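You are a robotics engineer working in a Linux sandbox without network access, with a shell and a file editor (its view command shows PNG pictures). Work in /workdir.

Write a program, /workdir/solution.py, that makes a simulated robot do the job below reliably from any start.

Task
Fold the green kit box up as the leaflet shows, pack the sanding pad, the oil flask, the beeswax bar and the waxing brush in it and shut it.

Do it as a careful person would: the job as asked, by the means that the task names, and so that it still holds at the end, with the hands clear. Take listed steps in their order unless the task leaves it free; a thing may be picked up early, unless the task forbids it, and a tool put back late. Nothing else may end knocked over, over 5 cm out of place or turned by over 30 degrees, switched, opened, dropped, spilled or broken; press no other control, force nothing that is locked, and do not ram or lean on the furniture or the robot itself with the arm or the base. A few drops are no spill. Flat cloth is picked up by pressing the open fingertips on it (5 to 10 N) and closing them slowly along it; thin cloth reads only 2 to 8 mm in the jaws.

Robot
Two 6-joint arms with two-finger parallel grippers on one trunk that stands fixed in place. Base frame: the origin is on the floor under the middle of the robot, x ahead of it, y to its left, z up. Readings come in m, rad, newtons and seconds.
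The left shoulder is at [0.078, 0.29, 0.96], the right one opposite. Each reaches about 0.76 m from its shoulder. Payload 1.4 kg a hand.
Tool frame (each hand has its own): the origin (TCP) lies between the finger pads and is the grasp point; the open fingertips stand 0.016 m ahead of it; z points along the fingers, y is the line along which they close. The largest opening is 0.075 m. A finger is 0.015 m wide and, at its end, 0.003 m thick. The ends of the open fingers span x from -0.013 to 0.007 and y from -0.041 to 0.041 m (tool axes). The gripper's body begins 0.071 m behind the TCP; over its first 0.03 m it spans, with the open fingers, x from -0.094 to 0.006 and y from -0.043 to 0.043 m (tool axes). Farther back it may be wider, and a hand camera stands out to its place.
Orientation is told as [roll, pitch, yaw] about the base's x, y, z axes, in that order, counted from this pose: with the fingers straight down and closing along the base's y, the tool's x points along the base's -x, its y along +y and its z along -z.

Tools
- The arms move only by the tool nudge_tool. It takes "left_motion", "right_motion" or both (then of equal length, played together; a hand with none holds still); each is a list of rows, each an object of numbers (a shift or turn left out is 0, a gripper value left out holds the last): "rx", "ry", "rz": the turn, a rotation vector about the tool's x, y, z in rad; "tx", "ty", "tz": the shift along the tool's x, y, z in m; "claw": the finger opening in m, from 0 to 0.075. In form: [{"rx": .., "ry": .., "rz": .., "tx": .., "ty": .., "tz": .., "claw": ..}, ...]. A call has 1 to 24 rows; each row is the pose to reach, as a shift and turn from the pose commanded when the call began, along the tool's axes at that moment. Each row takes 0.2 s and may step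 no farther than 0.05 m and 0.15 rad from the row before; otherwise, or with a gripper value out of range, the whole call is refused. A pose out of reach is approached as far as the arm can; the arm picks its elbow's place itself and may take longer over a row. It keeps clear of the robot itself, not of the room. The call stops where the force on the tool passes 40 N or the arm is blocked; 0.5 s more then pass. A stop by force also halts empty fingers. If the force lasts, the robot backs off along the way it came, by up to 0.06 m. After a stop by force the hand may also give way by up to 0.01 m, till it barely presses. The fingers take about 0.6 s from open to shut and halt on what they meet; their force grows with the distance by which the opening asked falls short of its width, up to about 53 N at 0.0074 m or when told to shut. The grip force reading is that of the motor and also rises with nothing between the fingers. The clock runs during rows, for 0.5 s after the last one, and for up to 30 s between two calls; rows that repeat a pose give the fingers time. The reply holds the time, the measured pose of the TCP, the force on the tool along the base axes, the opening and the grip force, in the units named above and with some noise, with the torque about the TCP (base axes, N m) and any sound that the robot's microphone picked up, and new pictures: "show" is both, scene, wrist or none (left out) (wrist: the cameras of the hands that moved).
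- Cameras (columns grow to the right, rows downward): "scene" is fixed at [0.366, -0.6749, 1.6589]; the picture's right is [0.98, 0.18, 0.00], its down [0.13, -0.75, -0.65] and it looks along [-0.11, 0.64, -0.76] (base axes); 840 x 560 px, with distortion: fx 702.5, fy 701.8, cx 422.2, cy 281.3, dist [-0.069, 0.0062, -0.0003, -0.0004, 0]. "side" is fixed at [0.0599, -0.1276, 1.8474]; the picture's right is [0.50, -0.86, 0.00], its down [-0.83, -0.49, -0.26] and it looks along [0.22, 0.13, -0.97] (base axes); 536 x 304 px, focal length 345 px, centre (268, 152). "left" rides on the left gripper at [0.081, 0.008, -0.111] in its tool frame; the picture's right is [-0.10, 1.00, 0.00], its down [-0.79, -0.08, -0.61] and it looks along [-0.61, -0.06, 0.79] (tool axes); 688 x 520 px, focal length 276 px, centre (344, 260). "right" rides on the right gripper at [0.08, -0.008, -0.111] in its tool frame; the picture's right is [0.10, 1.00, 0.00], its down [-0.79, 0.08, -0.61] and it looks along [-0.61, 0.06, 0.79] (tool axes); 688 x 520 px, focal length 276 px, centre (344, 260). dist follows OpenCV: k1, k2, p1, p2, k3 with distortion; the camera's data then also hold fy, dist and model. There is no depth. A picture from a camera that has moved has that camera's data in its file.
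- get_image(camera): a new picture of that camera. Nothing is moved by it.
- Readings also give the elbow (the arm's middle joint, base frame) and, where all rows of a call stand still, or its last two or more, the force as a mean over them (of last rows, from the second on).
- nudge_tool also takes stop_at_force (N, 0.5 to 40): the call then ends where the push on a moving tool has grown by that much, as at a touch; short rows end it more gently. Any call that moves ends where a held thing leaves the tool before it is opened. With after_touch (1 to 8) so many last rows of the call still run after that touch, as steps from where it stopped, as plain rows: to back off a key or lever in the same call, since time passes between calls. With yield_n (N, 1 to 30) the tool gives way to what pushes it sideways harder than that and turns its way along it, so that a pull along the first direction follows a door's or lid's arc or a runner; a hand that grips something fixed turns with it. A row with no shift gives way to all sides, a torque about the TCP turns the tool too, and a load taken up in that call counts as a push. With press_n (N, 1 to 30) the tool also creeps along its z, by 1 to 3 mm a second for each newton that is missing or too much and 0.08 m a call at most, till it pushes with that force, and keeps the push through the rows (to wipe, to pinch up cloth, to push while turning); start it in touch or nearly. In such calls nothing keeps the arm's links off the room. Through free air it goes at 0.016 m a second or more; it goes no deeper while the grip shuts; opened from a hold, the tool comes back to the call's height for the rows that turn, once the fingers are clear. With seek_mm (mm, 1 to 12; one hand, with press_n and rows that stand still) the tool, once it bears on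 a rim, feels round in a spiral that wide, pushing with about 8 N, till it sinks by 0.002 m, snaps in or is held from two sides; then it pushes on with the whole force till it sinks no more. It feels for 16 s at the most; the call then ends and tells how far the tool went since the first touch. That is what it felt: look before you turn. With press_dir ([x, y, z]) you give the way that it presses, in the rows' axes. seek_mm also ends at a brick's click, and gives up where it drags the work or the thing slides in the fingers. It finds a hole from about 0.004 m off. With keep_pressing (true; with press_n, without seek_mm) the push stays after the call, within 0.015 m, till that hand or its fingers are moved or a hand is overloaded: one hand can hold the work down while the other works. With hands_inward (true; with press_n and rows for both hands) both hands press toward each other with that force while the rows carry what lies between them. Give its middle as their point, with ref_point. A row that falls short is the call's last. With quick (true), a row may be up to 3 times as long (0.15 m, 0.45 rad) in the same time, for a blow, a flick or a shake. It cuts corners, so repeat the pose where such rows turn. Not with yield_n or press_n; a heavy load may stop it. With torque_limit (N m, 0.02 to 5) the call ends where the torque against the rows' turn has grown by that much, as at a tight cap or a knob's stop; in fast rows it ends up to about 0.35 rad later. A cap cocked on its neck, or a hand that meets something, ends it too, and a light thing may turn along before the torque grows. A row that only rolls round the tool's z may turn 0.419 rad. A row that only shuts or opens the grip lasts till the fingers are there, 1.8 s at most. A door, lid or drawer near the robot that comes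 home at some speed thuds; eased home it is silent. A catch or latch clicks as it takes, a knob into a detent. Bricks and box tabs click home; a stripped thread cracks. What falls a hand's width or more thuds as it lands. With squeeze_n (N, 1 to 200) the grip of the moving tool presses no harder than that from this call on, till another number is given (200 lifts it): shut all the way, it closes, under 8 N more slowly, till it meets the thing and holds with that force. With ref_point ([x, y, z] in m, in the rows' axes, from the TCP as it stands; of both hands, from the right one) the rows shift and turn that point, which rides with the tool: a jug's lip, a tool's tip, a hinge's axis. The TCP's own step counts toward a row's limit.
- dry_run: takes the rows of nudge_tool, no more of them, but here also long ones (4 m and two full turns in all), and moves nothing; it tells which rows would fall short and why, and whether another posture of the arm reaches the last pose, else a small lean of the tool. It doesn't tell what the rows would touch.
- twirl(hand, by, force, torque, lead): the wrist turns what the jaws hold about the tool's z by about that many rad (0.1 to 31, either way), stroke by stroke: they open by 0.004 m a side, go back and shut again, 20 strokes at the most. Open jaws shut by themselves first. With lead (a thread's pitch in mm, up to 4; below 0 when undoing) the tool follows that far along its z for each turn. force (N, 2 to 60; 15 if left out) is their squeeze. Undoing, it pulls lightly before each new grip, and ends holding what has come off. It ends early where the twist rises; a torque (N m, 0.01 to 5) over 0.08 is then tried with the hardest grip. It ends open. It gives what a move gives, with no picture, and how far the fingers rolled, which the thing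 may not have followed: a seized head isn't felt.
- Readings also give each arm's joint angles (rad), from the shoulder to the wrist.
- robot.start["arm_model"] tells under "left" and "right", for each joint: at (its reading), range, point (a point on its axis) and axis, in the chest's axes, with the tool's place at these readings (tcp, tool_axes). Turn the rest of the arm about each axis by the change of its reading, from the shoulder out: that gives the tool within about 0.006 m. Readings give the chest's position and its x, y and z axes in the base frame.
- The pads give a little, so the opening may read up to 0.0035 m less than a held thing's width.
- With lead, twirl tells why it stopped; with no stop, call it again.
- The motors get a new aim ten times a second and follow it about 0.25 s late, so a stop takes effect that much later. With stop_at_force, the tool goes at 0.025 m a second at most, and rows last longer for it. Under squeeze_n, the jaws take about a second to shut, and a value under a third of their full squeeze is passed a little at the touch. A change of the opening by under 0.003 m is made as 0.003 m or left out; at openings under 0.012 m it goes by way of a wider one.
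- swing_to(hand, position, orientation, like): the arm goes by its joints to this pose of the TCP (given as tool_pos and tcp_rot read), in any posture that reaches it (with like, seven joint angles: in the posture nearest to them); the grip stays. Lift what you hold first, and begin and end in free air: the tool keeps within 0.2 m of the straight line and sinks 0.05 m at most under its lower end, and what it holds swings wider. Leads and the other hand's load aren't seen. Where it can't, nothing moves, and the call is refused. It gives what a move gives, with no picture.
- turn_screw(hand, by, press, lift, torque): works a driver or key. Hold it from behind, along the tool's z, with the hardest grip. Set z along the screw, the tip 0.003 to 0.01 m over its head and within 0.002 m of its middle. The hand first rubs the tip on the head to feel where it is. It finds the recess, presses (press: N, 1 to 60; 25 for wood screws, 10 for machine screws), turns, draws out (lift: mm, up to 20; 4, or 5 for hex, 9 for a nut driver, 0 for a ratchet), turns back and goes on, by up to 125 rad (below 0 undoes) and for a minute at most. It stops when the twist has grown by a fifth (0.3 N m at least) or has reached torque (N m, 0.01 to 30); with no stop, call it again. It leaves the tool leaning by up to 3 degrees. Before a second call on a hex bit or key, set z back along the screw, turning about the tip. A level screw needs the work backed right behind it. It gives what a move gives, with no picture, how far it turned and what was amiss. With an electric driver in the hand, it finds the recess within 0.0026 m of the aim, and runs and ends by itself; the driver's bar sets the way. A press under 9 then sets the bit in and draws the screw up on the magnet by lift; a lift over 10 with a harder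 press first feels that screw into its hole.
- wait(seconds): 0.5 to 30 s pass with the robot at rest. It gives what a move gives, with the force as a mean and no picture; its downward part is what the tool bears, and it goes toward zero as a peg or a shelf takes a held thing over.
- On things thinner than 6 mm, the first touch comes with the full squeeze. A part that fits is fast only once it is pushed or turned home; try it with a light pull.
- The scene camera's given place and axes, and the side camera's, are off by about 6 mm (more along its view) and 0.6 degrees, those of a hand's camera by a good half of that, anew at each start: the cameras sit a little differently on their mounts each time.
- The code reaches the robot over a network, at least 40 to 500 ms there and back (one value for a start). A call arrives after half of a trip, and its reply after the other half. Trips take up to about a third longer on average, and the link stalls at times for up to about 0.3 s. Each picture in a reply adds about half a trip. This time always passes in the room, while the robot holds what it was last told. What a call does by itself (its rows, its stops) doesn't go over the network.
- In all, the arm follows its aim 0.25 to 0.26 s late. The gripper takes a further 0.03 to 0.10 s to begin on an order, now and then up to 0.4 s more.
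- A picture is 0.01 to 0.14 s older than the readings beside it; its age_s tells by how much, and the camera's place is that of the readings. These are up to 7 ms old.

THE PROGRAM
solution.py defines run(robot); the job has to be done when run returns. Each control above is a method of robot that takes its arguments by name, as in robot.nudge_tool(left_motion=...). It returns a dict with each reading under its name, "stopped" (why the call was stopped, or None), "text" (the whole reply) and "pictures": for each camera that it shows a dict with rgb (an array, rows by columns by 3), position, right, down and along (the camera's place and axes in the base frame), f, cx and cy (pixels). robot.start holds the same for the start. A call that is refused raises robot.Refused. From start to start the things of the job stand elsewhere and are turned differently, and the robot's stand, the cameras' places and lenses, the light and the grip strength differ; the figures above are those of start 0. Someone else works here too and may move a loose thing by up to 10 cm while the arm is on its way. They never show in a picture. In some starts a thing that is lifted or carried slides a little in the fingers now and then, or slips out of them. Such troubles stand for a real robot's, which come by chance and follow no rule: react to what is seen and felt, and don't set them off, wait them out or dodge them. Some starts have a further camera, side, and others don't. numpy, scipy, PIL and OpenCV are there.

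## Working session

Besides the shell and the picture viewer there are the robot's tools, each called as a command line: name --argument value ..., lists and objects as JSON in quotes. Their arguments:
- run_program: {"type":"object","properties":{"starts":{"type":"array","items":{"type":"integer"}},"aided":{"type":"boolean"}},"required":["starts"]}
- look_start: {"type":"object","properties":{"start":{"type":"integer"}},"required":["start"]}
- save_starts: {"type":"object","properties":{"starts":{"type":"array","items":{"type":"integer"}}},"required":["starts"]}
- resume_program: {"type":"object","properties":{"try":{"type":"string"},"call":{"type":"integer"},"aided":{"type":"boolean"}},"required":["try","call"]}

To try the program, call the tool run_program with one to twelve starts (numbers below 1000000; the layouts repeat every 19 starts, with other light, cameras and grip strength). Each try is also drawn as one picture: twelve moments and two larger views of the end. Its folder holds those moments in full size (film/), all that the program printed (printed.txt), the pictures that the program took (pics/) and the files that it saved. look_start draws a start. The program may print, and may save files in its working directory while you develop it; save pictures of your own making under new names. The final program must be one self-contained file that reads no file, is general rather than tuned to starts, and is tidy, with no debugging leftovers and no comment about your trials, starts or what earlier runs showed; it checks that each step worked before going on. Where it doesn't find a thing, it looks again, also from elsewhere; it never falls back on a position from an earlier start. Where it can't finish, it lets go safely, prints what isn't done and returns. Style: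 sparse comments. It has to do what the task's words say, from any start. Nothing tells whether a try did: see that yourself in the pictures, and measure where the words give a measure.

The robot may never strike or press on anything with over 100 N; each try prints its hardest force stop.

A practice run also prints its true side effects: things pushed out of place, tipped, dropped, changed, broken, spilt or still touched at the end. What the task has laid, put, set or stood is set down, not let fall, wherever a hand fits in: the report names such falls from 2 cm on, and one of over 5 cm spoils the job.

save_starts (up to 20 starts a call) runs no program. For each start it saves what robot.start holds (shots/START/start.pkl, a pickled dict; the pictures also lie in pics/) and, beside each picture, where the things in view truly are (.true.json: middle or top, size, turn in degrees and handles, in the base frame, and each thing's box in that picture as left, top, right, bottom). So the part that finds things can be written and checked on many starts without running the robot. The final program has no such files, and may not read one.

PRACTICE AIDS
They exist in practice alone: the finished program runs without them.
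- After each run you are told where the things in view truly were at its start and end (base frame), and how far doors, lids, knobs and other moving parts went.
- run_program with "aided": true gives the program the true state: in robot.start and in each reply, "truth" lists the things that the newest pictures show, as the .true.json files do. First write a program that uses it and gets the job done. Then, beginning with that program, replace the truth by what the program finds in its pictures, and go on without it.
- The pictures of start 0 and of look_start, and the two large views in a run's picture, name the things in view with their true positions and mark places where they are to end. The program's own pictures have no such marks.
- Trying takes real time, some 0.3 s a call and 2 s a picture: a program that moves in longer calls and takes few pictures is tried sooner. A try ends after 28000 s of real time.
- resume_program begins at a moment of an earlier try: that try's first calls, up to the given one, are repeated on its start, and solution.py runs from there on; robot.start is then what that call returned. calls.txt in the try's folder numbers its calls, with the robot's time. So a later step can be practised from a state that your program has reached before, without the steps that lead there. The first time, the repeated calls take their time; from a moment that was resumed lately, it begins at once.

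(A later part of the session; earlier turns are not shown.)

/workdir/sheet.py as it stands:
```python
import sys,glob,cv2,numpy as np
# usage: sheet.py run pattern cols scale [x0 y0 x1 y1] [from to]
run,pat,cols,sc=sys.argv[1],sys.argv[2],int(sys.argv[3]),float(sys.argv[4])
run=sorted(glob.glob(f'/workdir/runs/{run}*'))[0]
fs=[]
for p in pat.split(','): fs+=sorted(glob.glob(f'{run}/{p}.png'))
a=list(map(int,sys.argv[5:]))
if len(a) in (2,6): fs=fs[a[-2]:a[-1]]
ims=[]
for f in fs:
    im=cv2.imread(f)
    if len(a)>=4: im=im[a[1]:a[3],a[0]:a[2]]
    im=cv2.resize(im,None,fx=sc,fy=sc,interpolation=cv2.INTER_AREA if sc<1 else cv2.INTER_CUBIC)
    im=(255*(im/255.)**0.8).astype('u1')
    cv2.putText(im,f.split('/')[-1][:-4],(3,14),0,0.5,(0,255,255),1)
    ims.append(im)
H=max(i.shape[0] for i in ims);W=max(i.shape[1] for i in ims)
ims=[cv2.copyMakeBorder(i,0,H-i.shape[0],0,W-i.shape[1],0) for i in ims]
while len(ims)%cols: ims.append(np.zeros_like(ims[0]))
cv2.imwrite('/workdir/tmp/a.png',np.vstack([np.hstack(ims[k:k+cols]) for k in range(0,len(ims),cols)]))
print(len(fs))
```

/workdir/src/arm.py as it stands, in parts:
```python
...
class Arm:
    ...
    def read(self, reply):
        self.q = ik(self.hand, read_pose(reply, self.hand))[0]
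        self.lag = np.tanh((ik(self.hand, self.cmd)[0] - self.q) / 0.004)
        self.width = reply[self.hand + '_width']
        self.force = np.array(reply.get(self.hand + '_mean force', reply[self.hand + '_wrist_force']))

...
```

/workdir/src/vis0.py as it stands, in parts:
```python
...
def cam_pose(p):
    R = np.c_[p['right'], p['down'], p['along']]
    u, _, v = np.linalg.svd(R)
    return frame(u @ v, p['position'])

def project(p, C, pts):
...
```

```bash
cd /workdir; tail -40 runs/008_start15/printed.txt; ls runs/008_start15 runs/008_start15/*/; python3 sheet.py 008 'pics/*' 3 0.6
```

```text
down [-153.1    0.9   -0.3] [-78.2   1.    1.8] F [-2.6  2.3 12.5] grip 0.0  | [0.437, 0.067, 0.741] 166.0 tilt 0
squeeze [-146.5    1.7   -0.1] [-80.1   1.5   2.2] F [-2.6  1.2 12.9] grip 6.3  | [0.435, 0.068, 0.741] 166.0 tilt 0
al -2 [-146.9    0.5    4. ] [-80.5   0.2   1.8] F [-7.   2.1 11.1] grip 5.1 right side=5 | [0.435, 0.068, 0.741] 166.0 tilt 0
al -6 [-146.5    0.5    8.4] [-80.6   0.3   2. ] F [-6.1  0.2 10.9] grip 4.1 right side=10 | [0.435, 0.068, 0.741] 166.0 tilt 0
al -10 [-135.9   -0.    11.3] [-83.6  -0.2   2.3] F [-1.  -1.3 10.8] grip 0.1  | [0.435, 0.067, 0.741] 166.0 tilt 0
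al -15 [-115.2   -0.6    9.5] [-88.5  -0.8   2.5] F [-6.4  0.7  9.1] grip 0.1  | [0.431, 0.068, 0.741] 167.0 tilt 0
al -20 [-98.8  -1.6   5.3] [-92.7  -1.6   2.9] F [-8.6  1.4  9.2] grip 0.1  | [0.427, 0.069, 0.741] 167.0 tilt 0
al -25 [-93.1  -2.1   2.2] [-93.1  -2.1   2.2] F [-8.2  0.3  7.5] grip 4.1  | [0.426, 0.07, 0.741] 167.0 tilt 0
LIMIT left [-35.5  73.   47.   91.6  10.3  69.3] -0.02088972710799153
LIMIT left [-35.5  73.   47.   91.6  10.3  69.3] -0.02088972710799153
al -30 [-92.4  -2.5   1.8] [-92.4  -2.5   1.8] F [-8.9  2.3  8.8] grip 4.0  | [0.426, 0.07, 0.741] 167.0 tilt 0
LIMIT left [-35.   84.4  26.2 105.9  11.5  70.7] -0.0027985139332979414
LIMIT left [-35.   84.4  26.2 105.9  11.5  70.7] -0.0027985139332979414
al -35 [-72.   -6.5  -8.1] [-72.   -6.5  -8.1] F [-2.2 -1.1 12.8] grip 4.1  | [0.458, 0.052, 0.741] 167.0 tilt 0
LIMIT left [-35.   84.4  26.2 105.9  11.5  70.7] -0.0027985139332979414
LIMIT left [-35.   84.4  26.2 105.9  11.5  70.7] -0.0027985139332979414
LIMIT left [-35.   84.4  26.2 105.9  11.5  70.7] -0.0027985139332979414
LIMIT left [-35.   84.4  26.2 105.9  11.5  70.7] -0.0027985139332979414
open [-92.9 -19.8  37.1] [-29.1 -17.1   1. ] F [-5.8 -0.6 21.4] grip 0.2 right side=1 right back ear=1 | [0.478, 0.046, 0.741] 168.0 tilt 0
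LIMIT left [-35.9  68.6  52.5  89.7  10.2  68.8] -0.028367582051870566
up [-157.3    4.7   73.3] [-82.3   5.   71.7] F [ 1.7  0.6 -2.7] grip 0.0 right back ear=1 | [0.45, 0.075, 0.742] 168.0 tilt 0
hold [ 58.  -38.9   3.1] [ 58.  -38.9   3.1] F [-5.4 -4.8 18.1] grip 42.1 right back ear=1 | [0.45, 0.075, 0.741] 168.0 tilt 0
top 70 0.0 [-102.    30.    42.5] [-89.1  30.1  50.1] F [-0.7 -0.6 -2.6] grip 0.0 right back ear=1 | [0.45, 0.075, 0.741] 168.0 tilt 0
back right back ear=1 | [0.45, 0.075, 0.741] 168.0 tilt 0
wait right back ear=1 | [0.45, 0.075, 0.741] 168.0 tilt 0
runs/008_start15:
calls.txt
film
film.png
log.pkl
pics
printed.txt
solution.py
trace.pkl

runs/008_start15/film/:
00_0s.png
01_6s.png
02_16s.png
03_22s.png
04_27s.png
05_28s.png
06_39s.png
07_45s.png
08_50s.png
09_56s.png
10_56s.png
11_57s.png

runs/008_start15/pics/:
000_left.json
000_left.png
000_right.json
000_right.png
000_scene.json
000_scene.png
000_side.json
000_side.png
008_left.json
008_left.png
018_left.json
018_left.png
020_scene.json
020_scene.png
042_left.json
042_left.png
043_scene.json
043_scene.png
9
```

View /workdir/tmp/a.png

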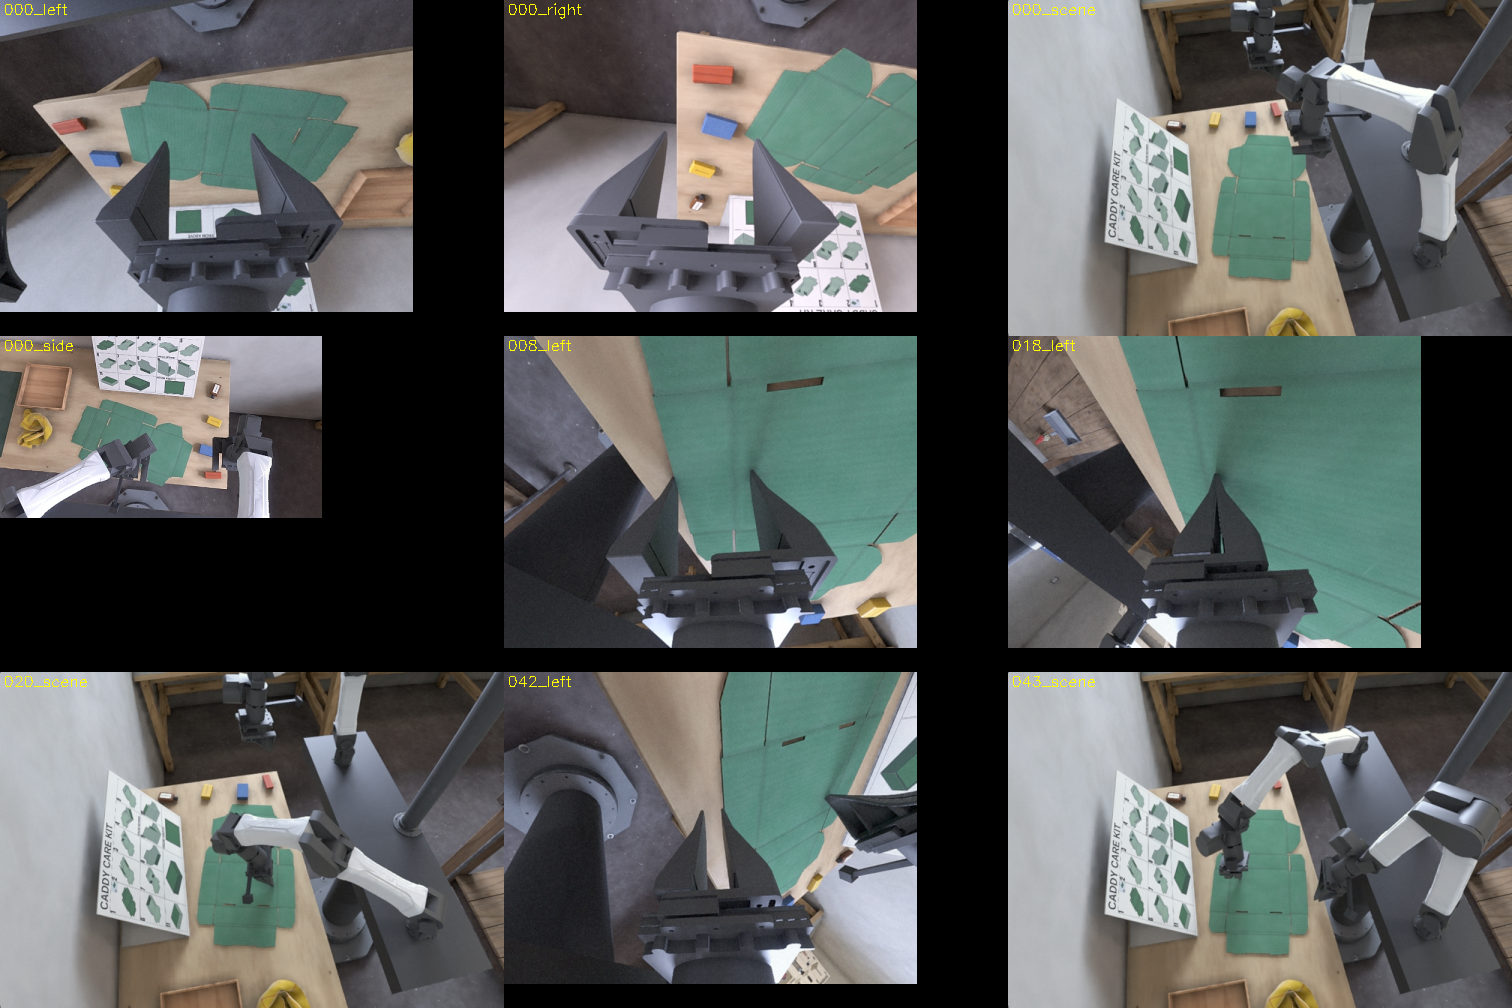

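View /workdir/start0/pics/000_scene.png

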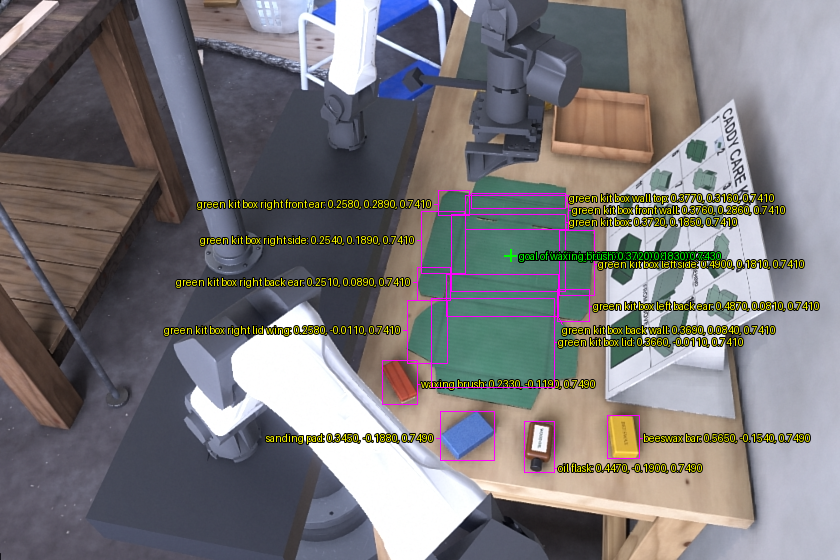

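```bash
cd /workdir; ls pics tmp shots/0; python3 - <<'E'
import pickle,json
d=pickle.load(open('shots/0/start.pkl','rb'))
print(d.keys()); print(d['text'][:1500])
import glob
t=json.load(open(glob.glob('shots/0/pics/*scene.true.json')[0])) if glob.glob('shots/0/pics/*scene.true.json') else None
print(json.dumps(t)[:5000] if t else glob.glob('shots/0/**',recursive=True))
E
```

```text
pics:

shots/0:
pics
start.pkl

tmp:
a.png
avg.py
cal.pkl
cal.py
err.py
geo.py
m0.png
m1.png
m2.png
m3.png
m4.png
offcal.py
rect.py
t.py
tips.py
top.py
dict_keys(['stopped', 'text', 'time', 'left_tool_pos', 'left_tcp_rot', 'left_wrist_force', 'left_torque', 'left_width', 'left_grip_force', 'left_joint angles', 'left_elbow', 'right_tool_pos', 'right_tcp_rot', 'right_wrist_force', 'right_torque', 'right_width', 'right_grip_force', 'right_joint angles', 'right_elbow', 'chest position', 'chest axes', 'pictures', 'arm_model'])
time: 0.0
left_tool_pos: [0.3008, 0.145, 0.9806]
left_tcp_rot: [-0.007, -0.002, 0.0]
left_wrist_force: [0.8, 0.8, -0.1]
left_torque: [0.02, -0.01, 0.0]
left_width: 0.0749
left_grip_force: 0.0
left_joint angles: [0.496, 0.194, 0.0, 1.609, 1.333, 1.566, 0.496]
left_elbow: [0.122, 0.2659, 1.2188]
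right_tool_pos: [0.3191, -0.531, 0.9526]
right_tcp_rot: [-0.01, -0.007, -0.004]
right_wrist_force: [0.2, 0.4, -1.0]
right_torque: [-0.05, 0.01, 0.0]
right_width: 0.0749
right_grip_force: 0.1
right_joint angles: [-0.649, 0.414, 0.0, 1.429, 1.286, 1.574, -0.646]
right_elbow: [0.1611, -0.376, 1.2019]
chest position: [0.0001, -0.0, 0.9598]
chest axes: [[1.0, 0.0, 0.0], [0.0, 1.0, 0.0], [0.0, 0.0, 1.0]]
{"time_s": 0.0, "things": [{"name": "green kit box", "centre": [0.372, 0.185, 0.741], "size": [0.183, 0.148, 0.003], "yaw": 178.0, "tilt": 0, "foot_top_z": [0.74, 0.743], "box": [451, 214, 565, 291]}, {"name": "sanding pad", "centre": [0.345, -0.188, 0.749], "size": [0.066, 0.04, 0.018], "yaw": 46.0, "tilt": 0, "foot_top_z": [0.74, 0.758], "box": [440, 411, 494, 460]}, {"name": "green kit box inside", "top": [0.372, 0.183, 0.743], "size": [0.156, 0.111], "yaw": 178.0}, {"name": "oil flask", "centre": [0.447, -0.19, 0.749], "size": [0.071, 0.036, 0.019], "yaw": -93.0, "tilt": 0, "foot_top_z": [0.74, 0.759], "box": [524, 421, 554, 472]}, {"name": "beeswax bar", "centre": [0.565, -0.154, 0.749], "size": [0.06, 0.034, 0.018], "yaw": -83.0, "tilt": 0, "foot_top_z": [0.74, 0.758], "box": [607, 415, 639, 458]}, {"name": "waxing brush", "centre": [0.233, -0.119, 0.749], "size": [0.068, 0.028, 0.019], "yaw": 127.0, "tilt": 0, "foot_top_z": [0.74, 0.759], "box": [382, 360, 417, 404]}, {"name": "green kit box right side", "centre": [0.254, 0.189, 0.741], "moves": "turns", "axis": [0.03, 1.0, 0.0], "pivot": [0.281, 0.188, 0.741], "now": -0.0, "shut_open": [90.0, 0.0], "box": [421, 211, 465, 273]}, {"name": "green kit box right back ear", "centre": [0.251, 0.089, 0.741], "handles": [[0.254, 0.066, 0.741]], "moves": "turns", "axis": [-1.0, 0.03, 0.0], "pivot": [0.251, 0.119, 0.741], "now":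 0.0, "shut_open": [90.0, 0.0], "box": [417, 267, 450, 300]}, {"name": "green kit box back wall", "centre": [0.369, 0.084, 0.741], "moves": "turns", "axis": [-1.0, 0.03, 0.0], "pivot": [0.37, 0.111, 0.741], "now": -0.0, "shut_open": [90.0, 0.0], "box": [446, 274, 558, 316]}, {"name": "green kit box right front ear", "centre": [0.258, 0.289, 0.741], "handles": [[0.263, 0.312, 0.741]], "moves": "turns", "axis": [1.0, -0.03, 0.0], "pivot": [0.256, 0.26, 0.741], "now": -0.0, "shut_open": [90.0, 0.0], "box": [438, 190, 469, 215]}, {"name": "green kit box front wall", "centre": [0.376, 0.286, 0.741], "moves": "turns", "axis": [1.0, -0.03, 0.0], "pivot": [0.375, 0.259, 0.741], "now": -0.0, "shut_open": [90.0, 0.0], "box": [465, 195, 568, 229]}, {"name": "green kit box right lid wing", "centre": [0.258, -0.011, 0.741], "handles": [[0.241, -0.023, 0.741]], "moves": "turns", "axis": [0.03, 1.0, 0.0], "pivot": [0.279, -0.008, 0.741], "now": 0.0, "shut_open": [90.0, 0.0], "box": [407, 300, 447, 363]}, {"name": "green kit box lid", "centre": [0.366, -0.011, 0.741], "moves": "turns", "axis": [-1.0, 0.03, 0.0], "pivot": [0.368, 0.058, 0.741], "now": 0.0, "shut_open": [90.0, 0.0], "box": [431, 298, 554, 387]}, {"name": "green kit box wall top", "centre": [0.377, 0.316, 0.741], "moves": "turns", "axis": [1.0, -0.03, 0.0], "pivot": [0.377, 0.312, 0.741], "now": -0.0, "shut_open": [90.0, 0.0], "box": [471, 193, 565, 208]}, {"name": "green kit box left side", "centre": [0.49, 0.181, 0.741], "moves": "turns", "axis": [-0.03, -1.0, 0.0], "pivot": [0.464, 0.182, 0.741], "now": -0.0, "shut_open": [90.0, 0.0], "box": [559, 230, 594, 295]}, {"name": "green kit box left back ear", "centre": [0.487, 0.081, 0.741], "handles": [[0.475, 0.059, 0.741]], "moves": "turns", "axis": [-1.0, 0.03, 0.0], "pivot":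 [0.489, 0.11, 0.741], "now": 0.0, "shut_open": [90.0, 0.0], "box": [557, 289, 589, 321]}]}
```

```bash
cd /workdir; cat tmp/rect.py; cat tmp/cal.py; cat tmp/offcal.py; cat tmp/tips.py; cat src/rig0.py src/e1.py
```

```text
import cv2,numpy as np
im=cv2.imread('shots/1/pics/000_scene.png')
src=np.float32([[28,243],[222,119],[318,262],[180,422]])
dst=np.float32([[0,0],[1500,0],[1500,1100],[0,1100]])
cv2.imwrite('tmp/a.png',cv2.warpPerspective(im,cv2.getPerspectiveTransform(src,dst),(1500,1100),flags=cv2.INTER_CUBIC))
import sys,pickle
exec(open('src/kin.py').read()+open('src/vis0.py').read())
np.set_printoptions(precision=1,suppress=True,linewidth=170)
P,N,I=outline_samples()
out=[]; seg={}
ims=[]
for r in ('003_start15','003_start9'):
    L=pickle.load(open(f'runs/{r}/log.pkl','rb'))
    B=box_frame(L[0]['reply']['truth'])
    for h in HANDS:
      pics=[(e,e['reply']['pictures'][h]) for e in L[1:] if h in e['reply']['pictures']]
      corr=np.eye(4)
      for e,p in pics:
        g,im=greenness(p['rgb'])
        mask=np.zeros(g.shape,'f4')
        w=e['reply'][h+'_width']
        T=read_pose(e['reply'],h); C0=cam_pose(p)
        for s in (1,-1):
            pts=np.array([(x,s*(w/2+y),z) for x,y,z in [(.009,-.002,.018),(-.013,-.002,.018),(.009,.005,.018),(-.013,.005,.018),(.009,-.002,-.075),(.009,.03,-.075),(-.095,-.002,-.06),(-.095,.03,-.06),(.009,.024,-.04)]])
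            cv2.fillConvexPoly(mask,cv2.convexHull(project(p,C0,apply(T,pts))[0].astype('i4')),1)
        mask[335:,130:580]=1; mask=cv2.dilate(mask,np.ones((13,13)))
        C,ok,res,tgt,n,cov=fit_flat(p,inv(B)@C0@corr,P,N,mask=mask)
        Cw=B@C; D=Cw@inv(C0)
        Tt=D@T
        good=np.abs(res)<1
        print(r[4:],h,ok.sum(),good.sum(),'dpos',(Tt-T)[:3,3]*1000,'drot',deg(logm(D[:3,:3])),'tool',deg(logm((inv(T)@Tt)[:3,:3])),'sd',np.sqrt(np.diag(cov))[3:]*1000)
        if good.mean()>0.7:
            out.append(dict(run=r,h=h,T=T,Tt=Tt,C0=C0,C=Cw,cov=cov,cmd=e['cmd'][h],p=p,B=B,ok=ok,tgt=tgt,n=n,w=w)); corr=inv(C0)@Cw
        if len(ims)<4:
            v=p['rgb'].copy(); v[mask>0]//=2
            for u in project(p,C,P)[0]: cv2.circle(v,tuple(np.clip(u,-999,999).round().astype(int)),1,(255,0,0),-1)
            ims.append(v)
cv2.imwrite('tmp/a.png',np.vstack([np.hstack(ims[:2]),np.hstack(ims[2:])])[...,::-1])
pickle.dump(out,open('tmp/cal.pkl','wb'))
import sys,pickle
exec(open('src/kin.py').read()+open('src/vis0.py').read()+open('src/arm.py').read())
np.set_printoptions(precision=1,suppress=True,linewidth=170)
out=pickle.load(open('tmp/cal.pkl','rb'))
tips={('003_start15','left'):[(201,97),(237,93),(213,93)],('003_start15','right'):[(155,71),(241,74),(203,72)],('003_start9','left'):[(201,123),(191,121),(200,126)],('003_start9','right'):[(191,76),(239,81),(216,77)]}
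CAL={}
for run in ('003_start15','003_start9'):
  L=pickle.load(open(f'runs/{run}/log.pkl','rb'))
  for h in HANDS:
    a=Arm(h,L[0]['reply'])
    O=[o for o in out if o['run']==run and o['h']==h]
    for o in O:
        o['q']=ik(h,o['T'])[0]; o['lag']=np.tanh((ik(h,o['cmd'])[0]-o['q'])/.004); o['g']=gravity_torques(h,o['q']); o['M']=inv(o['T'])@o['C0']
        o['W']=np.linalg.cholesky(np.linalg.inv(o['cov']*0.3+np.diag([1e-6]*3+[.0004**2]*3))).T
    TP=[];TU=[]
    for (op,s),t in zip(((1,-1),(1,1),(0,1)),tips[run,h]):
        o=[o for o in O if (o['w']>0.04)==op][0]
        uv=project(o['p'],o['M'],np.array([0.005,s*o['w']/2,0.016]))[0]; u0=(uv-[30,12]).astype(int)
        TU.append(u0+np.array(t)/6-.5); TP.append([0.004,op*s*(o['w']/2+.0013),0.016])
    def dev(x):
        r=[]
        for o in O:
            D=inv(o['C'])@a.true_pose(o['q'],o['lag'],x,o['g'])@a.camera_mount(x); r.append(np.r_[logm(D[:3,:3]),D[:3,3]])
        return np.array(r)
    tr=lambda x:(project(O[0]['p'],a.camera_mount(x),np.array(TP))[0]-TU).ravel()
    def res(x): return np.r_[np.concatenate([o['W']@d for o,d in zip(O,dev(x))]),(x-PRIOR_MEAN)/PRIOR_SD,tr(x)/0.4]
    r=least_squares(res,PRIOR_MEAN,x_scale=PRIOR_SD)
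    print(run,h,r.cost,r.x*1000,tr(r.x),np.sqrt((dev(r.x)[:,3:]**2).mean(0))*1000)
    CAL[int(run[9:]),h]=(r.x.round(5).tolist(),a.mount.round(6).tolist())
open('src/caldata.py','w').write('\nCAL='+repr(CAL)+'\n')
import sys,pickle
exec(open('src/kin.py').read()+open('src/vis0.py').read())
out=pickle.load(open('tmp/cal.pkl','rb'))
tiles=[]
for run in ('003_start15','003_start9'):
  for h in HANDS:
    O=[o for o in out if o['run']==run and o['h']==h]
    row=[]
    for op,ss in ((1,(-1,1)),(0,(1,))):
        oo=[o for o in O if (o['w']>0.04)==op]
        im=np.mean([o['p']['rgb'] for o in oo],0)
        o=oo[0]; M=inv(o['T'])@o['C0']
        for s in ss:
            pts=np.array([[x,s*(o['w']/2+y),0.016] for x in (0.005,-0.005) for y in (0,0.003)])
            uv=project(o['p'],M,pts)[0]; u0,v0=(uv[0]-[30,12]).astype(int)
            t=cv2.resize((255*(im[v0:v0+50,u0:u0+60]/255)**.6).astype('u1'),None,fx=6,fy=6,interpolation=cv2.INTER_CUBIC)
            for k,u in enumerate(uv): cv2.circle(t,tuple(((u-[u0,v0]+.5)*6).astype(int)),2,(255,0,0) if k<2 else (255,255,0),-1)
            row.append(t)
    tiles.append(np.hstack(row))
cv2.imwrite('tmp/a.png',np.vstack(tiles)[...,::-1])

import pickle
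class Rig:
    def __init__(self, robot):
        self.robot, self.last = robot, robot.start
        self.cmd = {h: read_pose(robot.start, h) for h in HANDS}
        self.claw = {h: 0.075 for h in HANDS}
        self.log = []

    def pose(self, h):
        return read_pose(self.last, h)

    def send(self, paths, claws=None, **kw):
        n = max(len(p) for p in paths.values())
        for k in range(0, n, 24):
            args = {}
            for h, path in paths.items():
                path = (list(path) + [path[-1]] * n)[:n][k:k + 24]
                rows = []
                for T in path:
                    D = inv(self.cmd[h]) @ T
                    rows.append(dict(zip(('tx', 'ty', 'tz', 'rx', 'ry', 'rz'), map(float, np.r_[D[:3, 3], logm(D[:3, :3])]))))
                if claws and h in claws and k == 0:
                    rows[0]['claw'] = self.claw[h] = float(claws[h])
                args[h + '_motion'] = rows
                self.cmd[h] = path[-1]
            kk = dict(kw)
            if k + 24 < n: kk.pop('show', None)
            self.last = self.robot.nudge_tool(**args, **kk)
            self.log.append(dict(cmd=dict(self.cmd), reply=self.last))
            if self.last['stopped']:
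                print('STOP', self.last['stopped'])
                for h in paths: self.cmd[h] = self.pose(h)
                return False
        return True

    def line(self, A, B, step=0.03, turn=0.12):
        w = logm(A[:3, :3].T @ B[:3, :3]); d = B[:3, 3] - A[:3, 3]
        n = int(max(np.linalg.norm(d) / step, np.linalg.norm(w) / turn)) + 1
        return [frame(A[:3, :3] @ expm(w * t), A[:3, 3] + d * t) for t in np.arange(1, n + 1) / n]

    def go(self, h, T, claw=None, step=0.03, hold=1, **kw):
        return self.send({h: self.line(self.cmd[h], T, step) + [T] * hold}, None if claw is None else {h: claw}, **kw)

    def save(self):
        pickle.dump(self.log, open('log.pkl', 'wb'))

def rpy(r, p, y): return Rot.from_euler('xyz', rad([r, p, y])).as_matrix() @ DOWN
def tool(z, x):
    z = unit(z); x = unit(np.asarray(x, float) - z * np.dot(x, z))
    return np.c_[x, np.cross(z, x), z]

def run(robot):
    g = Rig(robot)
    rng = np.random.default_rng(1)
    b = robot.start['truth'][0]; c = np.array(b['centre'])
    print(b)
    park = {'left': frame(rpy(0,0,0), [0.28, 0.42, 0.93]), 'right': frame(rpy(0,0,0), [0.28, -0.42, 0.93])}
    g.go('left', park['left']); g.go('right', park['right'])
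    for h in HANDS:
        s = 1 if h == 'left' else -1
        n = 0
        while n < 16:
            p = np.r_[c[:2] + [rng.uniform(-0.1, 0.02), rng.uniform(-0.15, 0.12)], rng.uniform(0.82, 0.93)]
            u = unit(np.r_[(p - BASES[h])[:2], 0]); v = np.cross(EZ, u)
            R = expm(-v * rng.uniform(-0.15, 0.7)) @ expm(u * rng.uniform(-0.5, 0.5)) @ tool(-EZ, -u) @ expm(EZ * rng.uniform(-1.4, 1.4))
            T = frame(R, p); q, short = ik(h, T)
            if short > -0.01 or (q < Q_LOW + .05).any() or (q > Q_HIGH - .05).any(): continue
            pts = apply(T, [[-0.1, 0.06, -0.07], [-0.1, -0.06, -0.07], [0.1, 0, -0.11]])
            if pts[:, 0].max() > c[0] + 0.14 or pts[:, 2].min() < 0.8: continue
            q0 = ik(h, g.cmd[h])[0]
            m = int(np.abs(q - q0).sum() / 0.13) + 2
            path = [fk(h, q0 + (q - q0) * t) for t in np.arange(1, m + 1) / m]
            if min(P[2, 3] for P in path) < 0.8: continue
            path2 = []; A = g.cmd[h]
            for P in path: path2 += g.line(A, P, 0.045, 0.14); A = P
            g.send({h: path2 + [T] * 2}, {h: 0.075 if n % 2 else 0.0}, show='wrist')
            n += 1
        g.go(h, frame(g.cmd[h][:3,:3], g.cmd[h][:3,3] + [-0.03, s*0.1, 0.03])); g.go(h, park[h])
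    # single joint steps
    h = 'left'
    g.go(h, frame(rpy(0,0,0), [0.36, 0.2, 0.85]))
    q = ik(h, g.cmd[h])[0]
    for step in (0.004, 0.012):
      for sg in [1]*7 + [-1]*7:
        q = q + sg * step * np.array([1, 1, -1, 1, 1, 1]); g.send({h: [fk(h, q)] * 2})
    g.log.insert(0, dict(cmd=None, reply=robot.start))
    g.save()
```

```bash
cd /workdir; python3 tmp/rect.py; python3 - <<'E'
import json,glob,numpy as np
for s in range(19):
    D={}
    for f in glob.glob(f'/workdir/shots/{s}/pics/*.true.json'):
        for x in json.load(open(f))['things']: D[x['name']]=x
    b=D['green kit box']
    print(s,b['centre'][:2],b['yaw'],'|',' '.join(f"{n.split()[0][:3]}({D[n]['centre'][0]:.2f},{D[n]['centre'][1]:.2f},{D[n]['yaw']:.0f})" for n in ('sanding pad','oil flask','beeswax bar','waxing brush') if n in D), [n for n in D if not n.startswith('green') and n not in ('sanding pad','oil flask','beeswax bar','waxing brush')])
E
```

```text
0 [0.372, 0.185] 178.0 | san(0.34,-0.19,46) oil(0.45,-0.19,-93) bee(0.56,-0.15,-83) wax(0.23,-0.12,127) []
1 [0.389, 0.067] -161.0 | san(0.28,-0.32,-23) oil(0.54,-0.29,-16) bee(0.70,-0.31,175) wax(0.28,-0.24,-13) []
2 [0.373, 0.142] 163.0 | san(0.22,-0.19,-21) oil(0.32,-0.26,-15) bee(0.65,-0.26,-147) wax(0.45,-0.19,-17) []
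3 [0.442, 0.1] 171.0 | san(0.41,-0.32,-165) oil(0.56,-0.26,-95) bee(0.71,-0.29,-4) wax(0.38,-0.24,-156) []
4 [0.442, 0.198] -167.0 | san(0.43,-0.17,-91) oil(0.36,-0.16,93) bee(0.30,-0.04,80) wax(0.54,-0.18,-126) []
5 [0.353, 0.142] -154.0 | san(0.32,-0.22,-75) oil(0.50,-0.22,3) bee(0.63,-0.20,66) wax(0.28,-0.14,-10) []
6 [0.44, 0.203] 144.0 | san(0.43,-0.25,2) oil(0.57,-0.11,-18) bee(0.40,-0.15,-118) wax(0.32,-0.17,-4) []
7 [0.386, 0.179] 151.0 | san(0.38,-0.15,83) oil(0.53,-0.16,-71) bee(0.60,-0.22,81) wax(0.30,-0.18,121) []
8 [0.351, 0.25] 162.0 | san(0.26,-0.12,-44) oil(0.43,-0.17,-100) bee(0.34,-0.14,62) wax(0.53,-0.19,-47) []
9 [0.392, 0.052] -176.0 | san(0.31,-0.35,162) oil(0.41,-0.30,18) bee(0.52,-0.34,102) wax(0.25,-0.27,-41) []
10 [0.452, 0.103] 163.0 | san(0.74,-0.29,90) oil(0.52,-0.23,73) bee(0.41,-0.29,-66) wax(0.59,-0.30,106) []
11 [0.474, 0.137] -172.0 | san(0.45,-0.28,-89) oil(0.59,-0.24,171) bee(0.37,-0.28,18) wax(0.36,-0.18,-114) []
12 [0.417, 0.144] 175.0 | san(0.41,-0.27,57) oil(0.31,-0.32,175) bee(0.56,-0.27,62) wax(0.26,-0.16,-23) []
13 [0.394, 0.242] 159.0 | san(0.44,-0.17,-33) oil(0.55,-0.18,70) bee(0.27,-0.18,-84) wax(0.34,-0.16,-41) []
14 [0.389, 0.133] -178.0 | san(0.55,-0.24,-70) oil(0.47,-0.26,-137) bee(0.35,-0.26,-166) wax(0.25,-0.25,-46) []
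15 [0.437, 0.067] 166.0 | san(0.41,-0.31,79) oil(0.68,-0.33,162) bee(0.54,-0.33,72) wax(0.31,-0.34,-85) []
16 [0.344, 0.096] 163.0 | san(0.39,-0.23,89) oil(0.49,-0.27,-106) bee(0.49,-0.15,177) wax(0.27,-0.25,-110) []
17 [0.462, 0.049] -7.0 | san(0.49,-0.22,42) oil(0.62,-0.25,171) bee(0.39,-0.25,-167) wax(0.36,-0.16,48) []
18 [0.353, 0.135] -164.0 | san(0.38,-0.24,23) oil(0.61,-0.29,-24) bee(0.48,-0.21,20) wax(0.28,-0.25,-136) []
```

View /workdir/tmp/a.png

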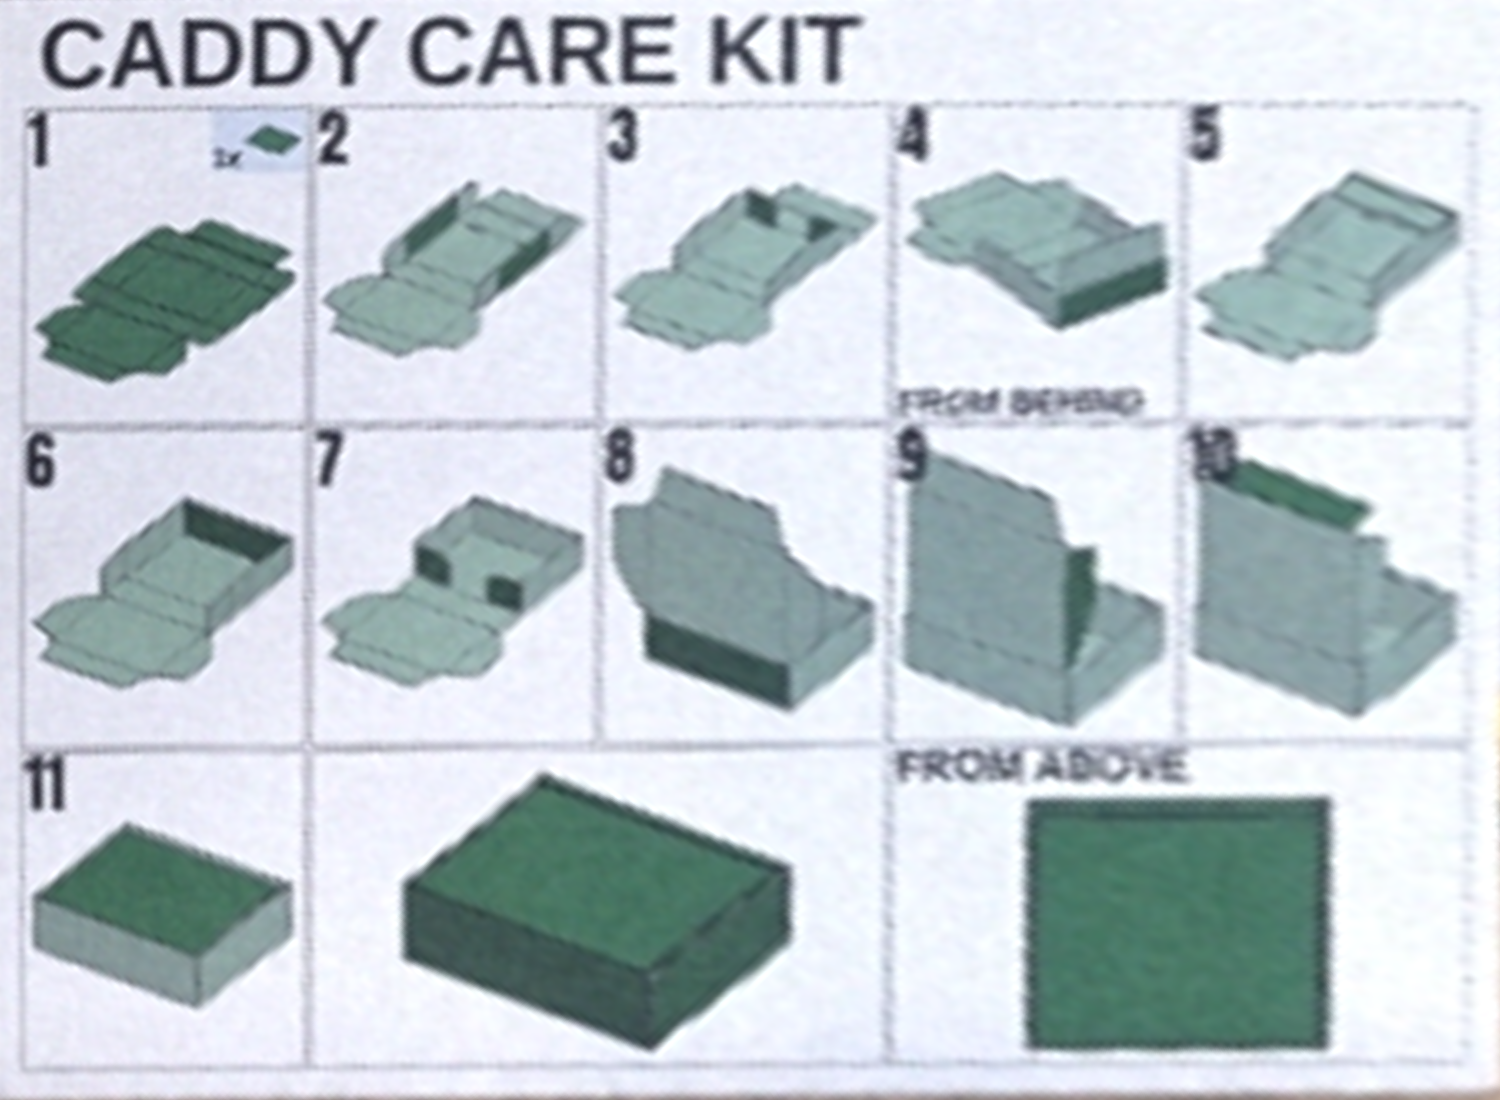

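```bash
cd /workdir; cat > tmp/top.py <<'E'
import sys,pickle,json,glob
exec(open('src/kin.py').read()+open('src/vis0.py').read())
tiles=[]
for s in map(int,sys.argv[1:]):
    d=pickle.load(open(f'shots/{s}/start.pkl','rb'))
    k=0.0028
    xs=np.arange(0.9,0.05,-k); ys=np.arange(0.62,-0.45,-k)
    P=np.stack(list(np.meshgrid(xs,ys,indexing='ij'))+[np.full((len(xs),len(ys)),0.74)],-1)
    p=d['pictures']['scene']
    uv,z=project(p,cam_pose(p),P)
    im=cv2.remap(p['rgb'],uv[...,0].astype('f4'),uv[...,1].astype('f4'),cv2.INTER_LINEAR)
    for x in (0.2,0.4,0.6):
        for y in (-.3,0,.3): cv2.drawMarker(im,(int((0.62-y)/k),int((0.9-x)/k)),(255,0,0),0,6)
    cv2.putText(im,str(s),(3,16),0,0.6,(255,255,0),2); tiles.append(im)
while len(tiles)%4: tiles.append(tiles[0]*0)
cv2.imwrite('tmp/a.png',np.vstack([np.hstack(tiles[i:i+4]) for i in range(0,len(tiles),4)])[...,::-1])
E
python3 tmp/top.py $(seq 0 18)
```

```text
(no output)
```

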